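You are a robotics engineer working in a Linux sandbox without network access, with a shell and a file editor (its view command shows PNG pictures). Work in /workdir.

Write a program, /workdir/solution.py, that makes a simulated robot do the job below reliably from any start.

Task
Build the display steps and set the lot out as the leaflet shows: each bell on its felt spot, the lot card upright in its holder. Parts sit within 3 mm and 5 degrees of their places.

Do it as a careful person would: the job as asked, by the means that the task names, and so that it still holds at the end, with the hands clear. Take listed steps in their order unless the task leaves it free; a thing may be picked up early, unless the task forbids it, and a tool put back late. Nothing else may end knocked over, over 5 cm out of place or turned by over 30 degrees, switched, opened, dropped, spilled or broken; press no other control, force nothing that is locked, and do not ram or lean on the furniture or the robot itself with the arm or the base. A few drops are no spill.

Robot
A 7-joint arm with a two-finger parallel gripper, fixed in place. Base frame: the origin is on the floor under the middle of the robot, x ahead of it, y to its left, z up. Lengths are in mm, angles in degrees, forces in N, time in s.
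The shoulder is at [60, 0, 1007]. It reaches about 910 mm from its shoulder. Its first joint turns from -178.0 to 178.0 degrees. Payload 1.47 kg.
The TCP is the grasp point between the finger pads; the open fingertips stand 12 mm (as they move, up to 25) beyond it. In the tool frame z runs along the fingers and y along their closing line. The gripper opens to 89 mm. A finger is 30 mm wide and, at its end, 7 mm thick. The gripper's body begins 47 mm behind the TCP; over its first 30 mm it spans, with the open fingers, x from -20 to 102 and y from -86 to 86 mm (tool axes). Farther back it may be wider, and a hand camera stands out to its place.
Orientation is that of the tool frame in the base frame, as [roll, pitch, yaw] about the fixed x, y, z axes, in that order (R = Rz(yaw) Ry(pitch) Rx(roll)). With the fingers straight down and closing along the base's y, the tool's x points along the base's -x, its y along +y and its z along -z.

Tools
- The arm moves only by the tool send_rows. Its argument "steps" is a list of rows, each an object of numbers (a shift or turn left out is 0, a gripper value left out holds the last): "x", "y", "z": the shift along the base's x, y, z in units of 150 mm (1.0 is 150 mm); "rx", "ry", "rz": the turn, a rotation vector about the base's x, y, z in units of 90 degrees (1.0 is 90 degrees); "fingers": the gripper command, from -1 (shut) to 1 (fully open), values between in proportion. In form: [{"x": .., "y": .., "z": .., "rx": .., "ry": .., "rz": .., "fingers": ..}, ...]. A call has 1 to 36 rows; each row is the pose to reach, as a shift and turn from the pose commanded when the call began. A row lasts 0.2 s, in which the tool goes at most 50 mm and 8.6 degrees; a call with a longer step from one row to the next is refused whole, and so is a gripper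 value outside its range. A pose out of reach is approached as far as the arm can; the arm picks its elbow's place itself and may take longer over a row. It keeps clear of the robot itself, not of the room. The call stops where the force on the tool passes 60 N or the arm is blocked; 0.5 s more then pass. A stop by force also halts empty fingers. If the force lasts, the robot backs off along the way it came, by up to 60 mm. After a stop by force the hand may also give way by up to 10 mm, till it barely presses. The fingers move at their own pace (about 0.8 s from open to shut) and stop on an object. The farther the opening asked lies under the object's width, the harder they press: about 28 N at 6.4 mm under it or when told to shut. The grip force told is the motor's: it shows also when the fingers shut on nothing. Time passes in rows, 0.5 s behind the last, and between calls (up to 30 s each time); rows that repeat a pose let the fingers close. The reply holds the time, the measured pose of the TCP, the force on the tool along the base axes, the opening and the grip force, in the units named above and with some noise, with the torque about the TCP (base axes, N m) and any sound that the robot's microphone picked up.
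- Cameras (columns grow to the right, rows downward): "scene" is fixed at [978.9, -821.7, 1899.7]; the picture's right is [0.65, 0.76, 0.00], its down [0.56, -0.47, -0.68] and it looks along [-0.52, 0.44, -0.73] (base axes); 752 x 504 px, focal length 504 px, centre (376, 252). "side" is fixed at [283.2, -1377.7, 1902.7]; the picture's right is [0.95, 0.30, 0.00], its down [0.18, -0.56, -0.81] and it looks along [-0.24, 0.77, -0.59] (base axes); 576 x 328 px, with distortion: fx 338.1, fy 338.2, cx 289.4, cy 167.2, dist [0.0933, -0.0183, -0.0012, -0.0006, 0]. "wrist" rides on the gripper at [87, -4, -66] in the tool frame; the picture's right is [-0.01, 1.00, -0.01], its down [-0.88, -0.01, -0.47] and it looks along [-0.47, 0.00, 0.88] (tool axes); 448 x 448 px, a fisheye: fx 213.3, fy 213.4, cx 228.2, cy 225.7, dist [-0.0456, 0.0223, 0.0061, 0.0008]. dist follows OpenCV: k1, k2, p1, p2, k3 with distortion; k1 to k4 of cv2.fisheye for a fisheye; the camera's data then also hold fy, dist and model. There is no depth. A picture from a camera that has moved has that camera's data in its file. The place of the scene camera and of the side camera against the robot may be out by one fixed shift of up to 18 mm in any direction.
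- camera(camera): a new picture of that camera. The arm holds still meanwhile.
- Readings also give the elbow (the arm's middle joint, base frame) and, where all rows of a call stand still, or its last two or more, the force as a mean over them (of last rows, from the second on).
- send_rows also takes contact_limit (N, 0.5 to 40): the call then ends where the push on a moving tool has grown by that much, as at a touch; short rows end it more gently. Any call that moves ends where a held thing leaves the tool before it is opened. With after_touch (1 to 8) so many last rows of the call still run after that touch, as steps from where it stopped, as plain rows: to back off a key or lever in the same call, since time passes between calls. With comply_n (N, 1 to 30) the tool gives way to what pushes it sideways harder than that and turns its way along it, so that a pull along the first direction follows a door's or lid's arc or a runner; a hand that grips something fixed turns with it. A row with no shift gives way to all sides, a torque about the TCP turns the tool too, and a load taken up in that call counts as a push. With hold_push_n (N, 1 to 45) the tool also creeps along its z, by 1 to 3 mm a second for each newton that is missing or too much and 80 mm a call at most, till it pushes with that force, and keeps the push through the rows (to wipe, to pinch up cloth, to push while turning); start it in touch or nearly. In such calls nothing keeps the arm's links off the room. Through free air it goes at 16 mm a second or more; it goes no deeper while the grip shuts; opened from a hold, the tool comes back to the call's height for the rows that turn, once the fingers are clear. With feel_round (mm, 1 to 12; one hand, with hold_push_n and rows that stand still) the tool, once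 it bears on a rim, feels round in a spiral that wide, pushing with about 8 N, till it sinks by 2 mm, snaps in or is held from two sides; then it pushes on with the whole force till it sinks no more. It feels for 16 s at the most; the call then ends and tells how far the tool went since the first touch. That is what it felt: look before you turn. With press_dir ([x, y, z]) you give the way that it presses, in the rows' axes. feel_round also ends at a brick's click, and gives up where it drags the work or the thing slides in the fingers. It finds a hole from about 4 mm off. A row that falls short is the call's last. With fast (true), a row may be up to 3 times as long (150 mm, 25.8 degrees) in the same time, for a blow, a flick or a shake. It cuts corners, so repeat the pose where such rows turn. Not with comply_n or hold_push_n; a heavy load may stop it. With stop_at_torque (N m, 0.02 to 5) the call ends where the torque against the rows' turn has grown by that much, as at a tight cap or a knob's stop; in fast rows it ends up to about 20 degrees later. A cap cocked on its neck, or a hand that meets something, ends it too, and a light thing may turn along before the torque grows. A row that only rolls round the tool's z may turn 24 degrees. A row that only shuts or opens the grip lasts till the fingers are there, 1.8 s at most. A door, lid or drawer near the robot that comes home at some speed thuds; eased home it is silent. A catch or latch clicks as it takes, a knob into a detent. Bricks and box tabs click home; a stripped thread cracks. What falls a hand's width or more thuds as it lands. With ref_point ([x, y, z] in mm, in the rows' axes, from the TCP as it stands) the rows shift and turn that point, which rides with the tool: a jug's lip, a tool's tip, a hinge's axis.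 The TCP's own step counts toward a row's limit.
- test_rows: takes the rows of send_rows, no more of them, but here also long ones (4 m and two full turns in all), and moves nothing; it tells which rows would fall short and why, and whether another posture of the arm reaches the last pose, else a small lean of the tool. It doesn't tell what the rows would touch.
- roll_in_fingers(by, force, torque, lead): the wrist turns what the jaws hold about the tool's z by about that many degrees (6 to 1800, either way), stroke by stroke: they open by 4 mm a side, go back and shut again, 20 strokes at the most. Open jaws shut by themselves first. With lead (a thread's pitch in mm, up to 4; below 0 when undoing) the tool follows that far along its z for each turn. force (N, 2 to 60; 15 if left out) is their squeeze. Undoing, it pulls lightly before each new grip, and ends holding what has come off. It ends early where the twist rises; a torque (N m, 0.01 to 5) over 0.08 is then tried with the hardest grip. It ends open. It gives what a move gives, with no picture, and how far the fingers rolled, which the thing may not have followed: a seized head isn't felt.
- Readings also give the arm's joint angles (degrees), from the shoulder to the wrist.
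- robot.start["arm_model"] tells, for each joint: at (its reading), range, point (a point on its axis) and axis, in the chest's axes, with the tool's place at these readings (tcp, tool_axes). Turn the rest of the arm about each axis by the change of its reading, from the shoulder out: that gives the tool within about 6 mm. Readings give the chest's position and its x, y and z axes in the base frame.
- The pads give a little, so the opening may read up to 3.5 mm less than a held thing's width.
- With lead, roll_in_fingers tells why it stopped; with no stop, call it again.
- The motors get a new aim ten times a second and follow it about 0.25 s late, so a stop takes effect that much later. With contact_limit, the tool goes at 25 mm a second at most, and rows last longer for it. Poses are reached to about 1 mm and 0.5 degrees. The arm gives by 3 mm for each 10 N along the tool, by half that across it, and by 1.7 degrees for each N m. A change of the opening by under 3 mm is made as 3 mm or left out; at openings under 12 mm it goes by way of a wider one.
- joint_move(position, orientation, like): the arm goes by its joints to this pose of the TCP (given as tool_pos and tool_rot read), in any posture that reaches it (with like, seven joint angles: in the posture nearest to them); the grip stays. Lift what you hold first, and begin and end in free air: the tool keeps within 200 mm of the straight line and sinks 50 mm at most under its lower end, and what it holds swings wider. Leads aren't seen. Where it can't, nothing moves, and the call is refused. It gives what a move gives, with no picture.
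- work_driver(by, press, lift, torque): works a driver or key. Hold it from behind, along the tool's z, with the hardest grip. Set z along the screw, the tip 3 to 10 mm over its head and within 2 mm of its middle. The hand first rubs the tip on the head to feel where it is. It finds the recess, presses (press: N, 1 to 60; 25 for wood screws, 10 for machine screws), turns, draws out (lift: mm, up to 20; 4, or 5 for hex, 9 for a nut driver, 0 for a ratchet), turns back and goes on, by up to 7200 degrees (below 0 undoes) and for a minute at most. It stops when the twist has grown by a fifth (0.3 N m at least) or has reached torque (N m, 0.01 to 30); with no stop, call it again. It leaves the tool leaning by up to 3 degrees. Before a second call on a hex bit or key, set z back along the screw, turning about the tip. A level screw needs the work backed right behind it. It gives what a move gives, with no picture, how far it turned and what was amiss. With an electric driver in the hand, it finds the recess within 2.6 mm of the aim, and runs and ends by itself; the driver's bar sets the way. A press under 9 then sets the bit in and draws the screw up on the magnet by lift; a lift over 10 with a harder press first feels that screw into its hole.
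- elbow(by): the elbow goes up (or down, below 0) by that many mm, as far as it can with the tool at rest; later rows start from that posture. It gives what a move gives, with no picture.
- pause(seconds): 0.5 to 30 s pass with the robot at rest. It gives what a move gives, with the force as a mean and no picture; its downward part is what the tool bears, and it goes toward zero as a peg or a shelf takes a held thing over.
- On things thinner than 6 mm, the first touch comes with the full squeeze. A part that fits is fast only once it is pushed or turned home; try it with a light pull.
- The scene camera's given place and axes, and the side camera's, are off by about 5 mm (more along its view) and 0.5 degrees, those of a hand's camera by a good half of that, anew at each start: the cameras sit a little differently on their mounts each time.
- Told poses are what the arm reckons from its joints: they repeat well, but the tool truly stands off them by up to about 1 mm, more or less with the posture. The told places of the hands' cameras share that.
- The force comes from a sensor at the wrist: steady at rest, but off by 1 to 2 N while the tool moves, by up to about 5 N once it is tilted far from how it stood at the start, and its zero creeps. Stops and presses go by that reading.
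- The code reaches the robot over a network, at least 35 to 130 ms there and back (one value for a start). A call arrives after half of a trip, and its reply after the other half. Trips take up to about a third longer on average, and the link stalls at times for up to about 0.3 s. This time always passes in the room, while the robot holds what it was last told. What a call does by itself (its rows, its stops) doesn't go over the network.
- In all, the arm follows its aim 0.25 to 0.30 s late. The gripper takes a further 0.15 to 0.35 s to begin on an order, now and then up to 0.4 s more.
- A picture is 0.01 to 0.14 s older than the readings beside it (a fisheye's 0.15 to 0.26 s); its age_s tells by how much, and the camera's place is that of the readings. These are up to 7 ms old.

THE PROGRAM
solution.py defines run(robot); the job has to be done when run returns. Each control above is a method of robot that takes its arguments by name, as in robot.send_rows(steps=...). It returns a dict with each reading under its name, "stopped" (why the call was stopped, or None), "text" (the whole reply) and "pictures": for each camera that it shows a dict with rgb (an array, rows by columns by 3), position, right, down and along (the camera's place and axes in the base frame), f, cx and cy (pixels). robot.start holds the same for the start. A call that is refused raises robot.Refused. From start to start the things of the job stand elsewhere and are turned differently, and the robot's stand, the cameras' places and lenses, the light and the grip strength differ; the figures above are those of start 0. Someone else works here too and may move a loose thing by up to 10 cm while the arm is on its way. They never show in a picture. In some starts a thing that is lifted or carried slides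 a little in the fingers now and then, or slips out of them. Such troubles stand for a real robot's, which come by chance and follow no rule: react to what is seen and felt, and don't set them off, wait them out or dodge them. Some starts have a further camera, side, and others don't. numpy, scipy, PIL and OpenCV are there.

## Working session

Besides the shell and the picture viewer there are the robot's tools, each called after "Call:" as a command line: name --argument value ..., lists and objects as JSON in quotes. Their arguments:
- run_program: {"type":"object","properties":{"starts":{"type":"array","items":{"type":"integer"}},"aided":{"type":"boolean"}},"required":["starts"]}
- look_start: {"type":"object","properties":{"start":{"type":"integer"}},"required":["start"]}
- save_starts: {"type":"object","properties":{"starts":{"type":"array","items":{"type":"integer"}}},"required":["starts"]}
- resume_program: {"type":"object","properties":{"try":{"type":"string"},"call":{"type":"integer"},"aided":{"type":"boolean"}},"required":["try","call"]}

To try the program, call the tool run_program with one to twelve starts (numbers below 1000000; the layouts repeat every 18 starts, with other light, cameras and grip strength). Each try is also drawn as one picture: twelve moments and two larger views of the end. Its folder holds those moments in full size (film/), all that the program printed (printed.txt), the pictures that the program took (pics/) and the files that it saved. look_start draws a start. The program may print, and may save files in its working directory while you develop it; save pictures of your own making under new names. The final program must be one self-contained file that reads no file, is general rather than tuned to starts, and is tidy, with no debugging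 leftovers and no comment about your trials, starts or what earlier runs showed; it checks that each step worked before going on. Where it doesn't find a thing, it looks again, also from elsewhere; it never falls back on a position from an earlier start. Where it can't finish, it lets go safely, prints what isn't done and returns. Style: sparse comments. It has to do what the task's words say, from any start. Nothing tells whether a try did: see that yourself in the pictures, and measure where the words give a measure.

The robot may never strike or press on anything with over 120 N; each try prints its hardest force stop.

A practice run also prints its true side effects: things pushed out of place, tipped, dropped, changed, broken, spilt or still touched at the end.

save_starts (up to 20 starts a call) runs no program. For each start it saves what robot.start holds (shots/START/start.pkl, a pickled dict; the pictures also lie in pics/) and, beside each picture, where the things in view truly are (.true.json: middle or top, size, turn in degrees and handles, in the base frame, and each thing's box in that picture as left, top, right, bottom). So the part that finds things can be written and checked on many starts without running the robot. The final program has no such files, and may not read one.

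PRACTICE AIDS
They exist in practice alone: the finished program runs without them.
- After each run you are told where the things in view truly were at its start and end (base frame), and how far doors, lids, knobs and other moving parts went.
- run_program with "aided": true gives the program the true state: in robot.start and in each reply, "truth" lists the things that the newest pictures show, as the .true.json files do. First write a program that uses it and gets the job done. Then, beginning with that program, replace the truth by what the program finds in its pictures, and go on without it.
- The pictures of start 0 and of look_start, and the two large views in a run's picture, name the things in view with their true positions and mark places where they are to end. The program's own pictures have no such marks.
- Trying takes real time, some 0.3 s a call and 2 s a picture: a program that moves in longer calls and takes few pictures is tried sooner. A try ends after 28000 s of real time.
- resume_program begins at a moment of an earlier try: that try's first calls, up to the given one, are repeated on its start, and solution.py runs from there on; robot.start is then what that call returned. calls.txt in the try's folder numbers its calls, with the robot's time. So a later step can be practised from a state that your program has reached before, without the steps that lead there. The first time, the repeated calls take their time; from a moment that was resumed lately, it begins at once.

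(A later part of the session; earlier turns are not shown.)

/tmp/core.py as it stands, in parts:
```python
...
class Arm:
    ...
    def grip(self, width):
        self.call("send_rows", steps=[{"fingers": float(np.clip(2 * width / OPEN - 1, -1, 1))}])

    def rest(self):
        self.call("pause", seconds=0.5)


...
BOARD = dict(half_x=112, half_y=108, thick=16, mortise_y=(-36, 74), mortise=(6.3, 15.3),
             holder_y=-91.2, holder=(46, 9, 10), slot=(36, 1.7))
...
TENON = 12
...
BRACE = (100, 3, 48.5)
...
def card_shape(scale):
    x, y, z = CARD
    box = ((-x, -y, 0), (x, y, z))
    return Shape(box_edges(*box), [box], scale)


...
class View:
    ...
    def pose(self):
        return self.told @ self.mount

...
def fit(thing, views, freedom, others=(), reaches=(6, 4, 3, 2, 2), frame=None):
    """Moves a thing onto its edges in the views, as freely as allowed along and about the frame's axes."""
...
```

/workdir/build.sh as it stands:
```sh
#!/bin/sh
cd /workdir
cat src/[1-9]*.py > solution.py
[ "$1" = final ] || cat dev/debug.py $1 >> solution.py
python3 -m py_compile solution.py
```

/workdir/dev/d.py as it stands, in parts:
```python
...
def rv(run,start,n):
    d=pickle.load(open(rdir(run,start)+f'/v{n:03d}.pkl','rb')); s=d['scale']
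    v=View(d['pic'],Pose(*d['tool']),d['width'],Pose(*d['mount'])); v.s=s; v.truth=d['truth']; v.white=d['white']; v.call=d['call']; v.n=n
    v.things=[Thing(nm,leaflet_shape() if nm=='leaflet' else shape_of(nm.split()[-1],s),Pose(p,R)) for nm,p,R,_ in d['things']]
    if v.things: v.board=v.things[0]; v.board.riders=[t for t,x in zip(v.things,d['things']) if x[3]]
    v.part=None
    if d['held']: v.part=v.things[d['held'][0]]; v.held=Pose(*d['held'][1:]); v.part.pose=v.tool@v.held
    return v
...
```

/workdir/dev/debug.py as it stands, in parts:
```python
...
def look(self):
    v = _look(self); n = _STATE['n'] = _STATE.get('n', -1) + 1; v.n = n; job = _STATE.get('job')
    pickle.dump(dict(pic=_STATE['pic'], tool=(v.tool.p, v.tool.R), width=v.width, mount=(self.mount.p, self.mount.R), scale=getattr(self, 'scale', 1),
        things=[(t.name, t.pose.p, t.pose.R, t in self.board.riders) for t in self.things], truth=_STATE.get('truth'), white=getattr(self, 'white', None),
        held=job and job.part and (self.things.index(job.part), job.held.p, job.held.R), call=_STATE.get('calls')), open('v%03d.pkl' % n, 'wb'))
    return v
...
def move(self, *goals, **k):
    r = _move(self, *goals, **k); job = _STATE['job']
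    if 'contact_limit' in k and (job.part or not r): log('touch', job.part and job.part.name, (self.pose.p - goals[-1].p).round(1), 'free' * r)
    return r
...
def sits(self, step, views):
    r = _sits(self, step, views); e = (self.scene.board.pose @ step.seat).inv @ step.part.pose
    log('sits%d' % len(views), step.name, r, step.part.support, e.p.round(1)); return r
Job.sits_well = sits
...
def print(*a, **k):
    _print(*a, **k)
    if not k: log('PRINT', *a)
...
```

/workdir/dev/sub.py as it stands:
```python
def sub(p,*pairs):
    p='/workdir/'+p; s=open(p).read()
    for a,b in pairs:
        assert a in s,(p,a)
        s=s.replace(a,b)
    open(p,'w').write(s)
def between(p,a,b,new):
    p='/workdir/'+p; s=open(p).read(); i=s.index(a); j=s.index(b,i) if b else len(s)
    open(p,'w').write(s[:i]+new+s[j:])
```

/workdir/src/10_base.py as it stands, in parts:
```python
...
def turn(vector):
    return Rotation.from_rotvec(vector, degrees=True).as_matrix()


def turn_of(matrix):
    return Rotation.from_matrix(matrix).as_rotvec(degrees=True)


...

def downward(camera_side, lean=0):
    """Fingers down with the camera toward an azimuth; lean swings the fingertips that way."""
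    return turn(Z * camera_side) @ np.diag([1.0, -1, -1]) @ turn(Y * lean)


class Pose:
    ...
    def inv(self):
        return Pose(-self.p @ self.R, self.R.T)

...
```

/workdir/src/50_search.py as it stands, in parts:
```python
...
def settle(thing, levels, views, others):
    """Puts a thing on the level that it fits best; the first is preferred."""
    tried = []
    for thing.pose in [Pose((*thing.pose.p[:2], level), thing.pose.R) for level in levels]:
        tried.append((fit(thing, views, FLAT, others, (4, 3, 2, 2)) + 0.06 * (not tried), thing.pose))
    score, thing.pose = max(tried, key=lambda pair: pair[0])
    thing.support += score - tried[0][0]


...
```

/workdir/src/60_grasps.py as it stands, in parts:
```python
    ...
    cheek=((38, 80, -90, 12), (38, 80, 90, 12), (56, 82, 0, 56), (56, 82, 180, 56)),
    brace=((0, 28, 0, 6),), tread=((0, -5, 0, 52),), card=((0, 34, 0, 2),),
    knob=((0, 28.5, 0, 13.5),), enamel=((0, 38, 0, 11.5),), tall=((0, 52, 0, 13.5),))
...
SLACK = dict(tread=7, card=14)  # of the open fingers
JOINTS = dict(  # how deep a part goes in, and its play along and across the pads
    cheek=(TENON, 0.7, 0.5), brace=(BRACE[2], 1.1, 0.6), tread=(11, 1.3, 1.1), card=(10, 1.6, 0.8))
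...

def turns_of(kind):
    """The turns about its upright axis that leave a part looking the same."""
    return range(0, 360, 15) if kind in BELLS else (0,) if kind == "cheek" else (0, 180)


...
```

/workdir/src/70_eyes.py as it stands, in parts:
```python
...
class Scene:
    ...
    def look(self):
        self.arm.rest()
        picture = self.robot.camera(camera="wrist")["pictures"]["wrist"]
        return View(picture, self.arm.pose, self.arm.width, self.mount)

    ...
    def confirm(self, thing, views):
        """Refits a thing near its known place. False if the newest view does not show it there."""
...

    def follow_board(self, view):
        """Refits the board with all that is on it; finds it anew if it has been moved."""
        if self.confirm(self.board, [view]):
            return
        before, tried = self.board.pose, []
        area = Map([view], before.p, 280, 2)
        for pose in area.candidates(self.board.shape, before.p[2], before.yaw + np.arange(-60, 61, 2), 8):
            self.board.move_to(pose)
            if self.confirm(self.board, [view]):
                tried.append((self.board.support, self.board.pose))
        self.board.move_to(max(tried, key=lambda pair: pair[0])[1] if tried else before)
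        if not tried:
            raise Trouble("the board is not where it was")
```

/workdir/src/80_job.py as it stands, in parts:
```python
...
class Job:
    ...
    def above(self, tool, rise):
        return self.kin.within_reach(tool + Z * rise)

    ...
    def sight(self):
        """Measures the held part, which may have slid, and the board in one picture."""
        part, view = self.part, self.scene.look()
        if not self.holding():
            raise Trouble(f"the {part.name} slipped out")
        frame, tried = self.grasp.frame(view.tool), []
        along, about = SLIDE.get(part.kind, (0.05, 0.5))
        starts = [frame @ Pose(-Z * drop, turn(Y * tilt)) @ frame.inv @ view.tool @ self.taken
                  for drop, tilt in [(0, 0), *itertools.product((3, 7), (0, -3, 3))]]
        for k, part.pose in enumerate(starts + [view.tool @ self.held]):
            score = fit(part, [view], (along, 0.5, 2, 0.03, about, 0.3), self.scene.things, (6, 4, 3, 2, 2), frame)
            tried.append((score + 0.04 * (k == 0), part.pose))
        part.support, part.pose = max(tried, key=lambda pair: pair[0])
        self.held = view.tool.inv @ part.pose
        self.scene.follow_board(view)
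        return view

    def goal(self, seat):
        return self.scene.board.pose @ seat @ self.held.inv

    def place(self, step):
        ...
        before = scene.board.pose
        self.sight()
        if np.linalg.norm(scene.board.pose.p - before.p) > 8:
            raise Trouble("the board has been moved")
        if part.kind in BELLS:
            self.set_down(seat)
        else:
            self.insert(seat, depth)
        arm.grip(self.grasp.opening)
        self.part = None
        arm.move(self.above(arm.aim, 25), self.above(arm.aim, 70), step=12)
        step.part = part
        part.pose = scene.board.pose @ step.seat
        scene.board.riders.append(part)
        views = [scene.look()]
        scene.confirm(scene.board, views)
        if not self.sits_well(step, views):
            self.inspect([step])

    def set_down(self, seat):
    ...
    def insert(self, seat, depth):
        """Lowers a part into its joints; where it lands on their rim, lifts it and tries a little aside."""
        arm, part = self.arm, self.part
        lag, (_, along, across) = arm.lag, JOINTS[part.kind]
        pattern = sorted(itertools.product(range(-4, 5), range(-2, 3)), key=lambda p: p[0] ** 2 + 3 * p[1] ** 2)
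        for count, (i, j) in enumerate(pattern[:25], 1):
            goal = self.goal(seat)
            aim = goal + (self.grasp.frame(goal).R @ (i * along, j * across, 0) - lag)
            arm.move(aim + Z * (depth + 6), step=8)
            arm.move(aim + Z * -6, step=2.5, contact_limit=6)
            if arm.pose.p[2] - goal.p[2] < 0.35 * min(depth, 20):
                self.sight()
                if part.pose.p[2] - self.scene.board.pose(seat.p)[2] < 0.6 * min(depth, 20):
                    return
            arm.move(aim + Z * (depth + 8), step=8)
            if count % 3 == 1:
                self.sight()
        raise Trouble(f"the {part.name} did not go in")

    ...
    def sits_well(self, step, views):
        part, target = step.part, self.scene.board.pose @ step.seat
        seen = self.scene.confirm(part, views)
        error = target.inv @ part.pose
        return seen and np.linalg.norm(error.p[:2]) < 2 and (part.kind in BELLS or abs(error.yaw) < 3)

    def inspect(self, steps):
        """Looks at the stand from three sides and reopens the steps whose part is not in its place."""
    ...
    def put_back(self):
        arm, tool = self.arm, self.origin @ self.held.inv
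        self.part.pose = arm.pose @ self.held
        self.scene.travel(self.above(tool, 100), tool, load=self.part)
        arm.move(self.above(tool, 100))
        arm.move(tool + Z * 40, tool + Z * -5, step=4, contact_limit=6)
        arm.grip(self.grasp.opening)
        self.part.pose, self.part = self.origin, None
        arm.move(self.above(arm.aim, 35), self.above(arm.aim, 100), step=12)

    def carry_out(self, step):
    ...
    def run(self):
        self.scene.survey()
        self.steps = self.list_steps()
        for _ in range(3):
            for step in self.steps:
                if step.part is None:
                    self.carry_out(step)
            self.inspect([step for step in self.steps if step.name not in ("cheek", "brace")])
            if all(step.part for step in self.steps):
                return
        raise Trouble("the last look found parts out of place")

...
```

View /workdir/out/a.png

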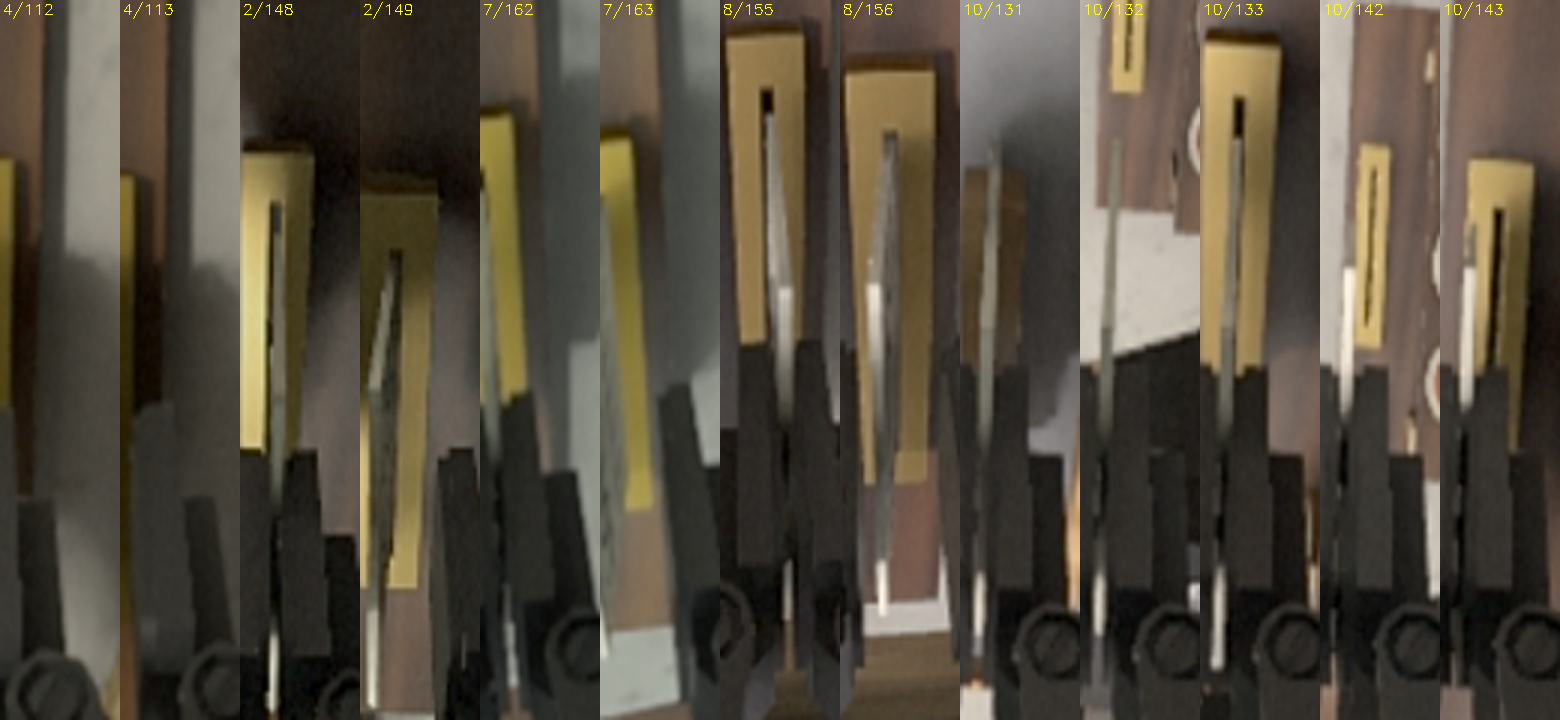

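```bash
cd /workdir/dev && python3 - <<'E'
from sub import *
sub('src/10_base.py',('def downward(','''def best(scored):
    """The (score, value) pair with the highest score."""
    return max(scored, key=lambda pair: pair[0])


def downward('''))
sub('src/50_search.py',('max(tried, key=lambda pair: pair[0])','best(tried)'))
sub('src/70_eyes.py',('max(tried, key=lambda pair: pair[0])','best(tried)'))
between('src/60_grasps.py','JOINTS = ','def turns_of','''JOINTS = dict(  # how deep a part goes in, how high it may be felt to stand when in, its play along and across the pads
    cheek=(TENON, 4.5, 0.7, 0.5), brace=(BRACE[2], 9, 1.1, 0.6), tread=(11, 4, 1.3, 1.1), card=(10, 6.5, 1.6, 0.7))
SLIDE = dict(  # how freely a held part is refitted: along the pads and downward (mm), about the closing line (degrees)
    cheek=(0.3, 2, 2), brace=(1, 2, 0.15), tread=(1, 2, 2), card=(0, 0, 0))


''')
sub('src/80_job.py',('max(tried, key=lambda pair: pair[0])','best(tried)'),
('''        along, about = SLIDE.get(part.kind, (0.05, 0.5))
''','''        along, down, about = SLIDE.get(part.kind, (0.05, 2, 0.5))
'''),
('*itertools.product((3, 7), (0, -3, 3))]]','*itertools.product((3, 7) if down else (), (0, -3, 3))]]'),
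('(along, 0.5, 2, 0.03, about, 0.3)','(along, 0.5, down, 0.03, about, 0.3)'),
('lag, (_, along, across) =','lag, (_, allowance, along, across) ='),
('''            if arm.pose.p[2] - goal.p[2] < 0.35 * min(depth, 20):
                self.sight()
                if part.pose.p[2] - self.scene.board.pose(seat.p)[2] < 0.6 * min(depth, 20):
                    return
''','''            height = arm.pose.p[2] - goal.p[2]
            if height < allowance:
                self.sight()
                if part.pose.p[2] - self.scene.board.pose(seat.p)[2] < allowance + 2.5:
                    return
            if part.kind == "card" and depth + 1.5 < height < 2 * depth:  # seen edge-on, its sliding can only be felt
                self.taken = self.held = arm.pose.inv @ (arm.pose @ self.held + Z * (depth - height))
'''),
('''        arm.grip(self.grasp.opening)
        self.part = None
        arm.move(self.above(arm.aim, 25), self.above(arm.aim, 70), step=12)
        step.part = part
        part.pose = scene.board.pose @ step.seat
        scene.board.riders.append(part)
        views = [scene.look()]
        scene.confirm(scene.board, views)
        if not self.sits_well(step, views):
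            self.inspect([step])
''','''        tool, step.part, self.part = arm.aim, part, None
        part.pose = scene.board.pose @ step.seat
        scene.board.riders.append(part)
        for attempt in range(8):
            if attempt:  # the card has toppled in its slot: the pads set it upright again
                arm.move(tool + Z * 40)
                arm.move(tool, step=5, contact_limit=6)
                arm.grip(0)
            self.let_go()
            views = [scene.look()]
            scene.confirm(scene.board, views)
            if self.sits_well(step, views):
                return
            if part.kind != "card" or part.support < 0.55:
                break
        self.inspect([step])

    def let_go(self):
        arm = self.arm
        for gap in (5.5, 6.3):  # a card is first given just the room to settle on its edge
            if arm.width < 3.5:
                arm.grip(gap)
                arm.rest()
        arm.grip(self.grasp.opening)
        arm.move(self.above(arm.aim, 25), self.above(arm.aim, 60), step=12)
'''),
('''        seen = self.scene.confirm(part, views)
''','''        if part.kind == "card":
            return self.scene.lean_of(part, target, views) < (4 if len(views) == 1 else 5) and part.support > 0.5
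        seen = self.scene.confirm(part, views)
'''),
('step.name not in ("cheek", "brace")','step.name not in ("cheek", "brace", "tread")'),
('''        arm.grip(self.grasp.opening)
        self.part.pose, self.part = self.origin, None
        arm.move(self.above(arm.aim, 35), self.above(arm.aim, 100), step=12)
''','''        self.part.pose, self.part = self.origin, None
        self.let_go()
'''))
sub('src/70_eyes.py',('''    def follow_board(''','''    def lean_of(self, card, seat, views):
        """Fits the card as it may lean in its slot."""
        pivot, tried = seat + Z * 5, []
        for lean in (-6, -3, 0, 3, 6):
            card.pose = pivot @ Pose(R=turn(X * lean)) @ pivot.inv @ seat
            tried.append((fit(card, views, (1, 0.2, 0, 5, 0, 0.2), self.things, (3, 2, 2), pivot), card.pose))
        card.support, card.pose = best(tried)
        return card.pose.tilt

    def follow_board('''))
sub('dev/debug.py',("white=getattr(self, 'white', None),","white=getattr(self, 'white', None), plan=self.plan, trays=self.trays,"),("step.part.support, e.p.round(1))","step.part.support, e.p.round(1), e.tilt)"))
E
cat > t18.py <<'E'
from d import *
V=[rv(10,10,n) for n in (126,127,128,129,130)]
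v=V[-1]; c=[t for t in v.things if t.kind=='card'][0]; s=v.s; p0=c.pose
for h in (48,49,50,51,52,53):
  for hx in (34,34.5,35,35.5):
    import d; d.CARD=(hx,1,h); c.shape=card_shape(s); c.pose=p0
    a=fit(c,V,(3,3,0,5,0,2),v.things,frame=p0+Z*5); e=p0.inv@c.pose
    W=[rv(10,10,n) for n in (135,136,137,138)]; w=W[-1]; k=[t for t in w.things if t.kind=='card'][0]; k.shape=c.shape
    seat=w.board.pose@Pose((0,BOARD['holder_y']*s,0)); k.pose=seat@Pose(R=turn(X*-6)); b=fit(k,W,(1,.5,0,5,0,.5),w.things,frame=seat); f=seat.inv@k.pose
    print(h,hx,'%.2f'%a,e.p,turn_of(e.R),'| %.2f'%b,f.p,turn_of(f.R))
E
python3 t18.py
```

```text
48 34 0.61 [ 0.68 -0.08 -0.  ] [ 0.07  0.   -0.09] | 0.76 [ 0.66 -0.32 -0.  ] [-6.49  0.01 -0.14]
48 34.5 0.63 [ 0.27 -0.17 -0.01] [-0.02 -0.   -0.08] | 0.79 [ 0.81 -0.45 -0.  ] [-6.62  0.01 -0.21]
48 35 0.66 [-0.4  -0.1  -0.01] [ 0.01 -0.   -0.15] | 0.78 [ 0.77 -0.5  -0.  ] [-6.67  0.01 -0.21]
48 35.5 0.67 [-0.52 -0.6  -0.01] [-0.68 -0.   -0.45] | 0.75 [ 0.74 -0.47 -0.  ] [-6.64  0.01 -0.16]
49 34 0.68 [ 0.44  0.11 -0.01] [ 0.45  0.   -0.28] | 0.71 [ 0.73 -0.27 -0.  ] [-6.29  0.01 -0.16]
49 34.5 0.72 [-0.92  0.89 -0.  ] [ 1.53  0.   -0.61] | 0.75 [ 0.8  -0.38 -0.  ] [-6.37  0.01 -0.19]
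49 35 0.75 [-0.71  0.35 -0.01] [ 0.67  0.   -0.43] | 0.77 [ 0.84 -0.43 -0.  ] [-6.41  0.01 -0.18]
49 35.5 0.72 [-0.66 -0.22 -0.01] [-0.07  0.   -0.23] | 0.75 [ 1.17 -0.36 -0.01] [-6.35  0.01 -0.12]
50 34 0.69 [ 0.01 -0.05 -0.01] [ 0.09  0.   -0.04] | 0.67 [ 0.99 -0.18 -0.  ] [-5.98  0.01 -0.23]
50 34.5 0.72 [-0.56 -0.14 -0.01] [ 0.01  0.   -0.22] | 0.72 [ 0.91 -0.29 -0.01] [-6.06  0.01 -0.21]
50 35 0.77 [-0.89 -0.09 -0.01] [ 0.05  0.   -0.27] | 0.74 [ 0.83 -0.36 -0.01] [-6.13  0.01 -0.16]
50 35.5 0.76 [-0.7  -0.19 -0.01] [-0.09 -0.   -0.26] | 0.70 [ 0.88 -0.36 -0.01] [-6.14  0.01 -0.12]
51 34 0.71 [ 0.18 -0.14 -0.  ] [-0.15 -0.   -0.09] | 0.66 [ 0.93 -0.09 -0.  ] [-5.69  0.01 -0.24]
51 34.5 0.74 [-0.44 -0.11 -0.01] [-0.13  0.   -0.08] | 0.68 [ 0.84 -0.22 -0.01] [-5.8   0.01 -0.21]
51 35 0.77 [-0.67 -0.14 -0.01] [-0.17  0.   -0.17] | 0.69 [ 0.67 -0.32 -0.01] [-5.91  0.01 -0.16]
51 35.5 0.75 [-0.6  -0.37 -0.01] [-0.45 -0.   -0.32] | 0.67 [ 0.63 -0.34 -0.01] [-5.92  0.01 -0.13]
52 34 0.71 [ 0.37 -0.26 -0.01] [-0.41 -0.   -0.1 ] | 0.63 [ 0.76 -0.01 -0.  ] [-5.43  0.01 -0.18]
52 34.5 0.73 [ 0.1  -0.32 -0.01] [-0.48 -0.   -0.15] | 0.65 [ 0.87 -0.14 -0.01] [-5.56  0.01 -0.22]
52 35 0.74 [-0.39 -0.34 -0.01] [-0.52 -0.   -0.24] | 0.64 [ 0.75 -0.23 -0.01] [-5.62  0.01 -0.18]
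52 35.5 0.73 [-0.65 -0.44 -0.02] [-0.62 -0.   -0.31] | 0.62 [ 0.38 -0.28 -0.01] [-5.65  0.01 -0.1 ]
53 34 0.68 [ 0.7  -0.35 -0.01] [-0.53 -0.   -0.18] | 0.61 [ 0.89  0.08 -0.  ] [-5.18  0.01 -0.2 ]
53 34.5 0.69 [ 0.43 -0.64 -0.01] [-0.85 -0.   -0.32] | 0.62 [ 0.97 -0.06 -0.01] [-5.31  0.01 -0.23]
53 35 0.68 [-0.11 -0.53 -0.01] [-0.74 -0.   -0.3 ] | 0.62 [ 0.84 -0.14 -0.01] [-5.38  0.01 -0.2 ]
53 35.5 0.69 [-0.52 -0.53 -0.01] [-0.74 -0.   -0.36] | 0.59 [ 0.24 -0.24 -0.01] [-5.47  0.01 -0.08]
```

```bash
cd /workdir && sed -i 's/^CARD = .*/CARD = (35, 1, 50)/' src/30_models.py && sed -i 's/card=((0, 34, 0, 2),)/card=((0, 33, 0, 2),)/' src/60_grasps.py && ./build.sh && python3 -c "import solution"
```

```text
(no output)
```

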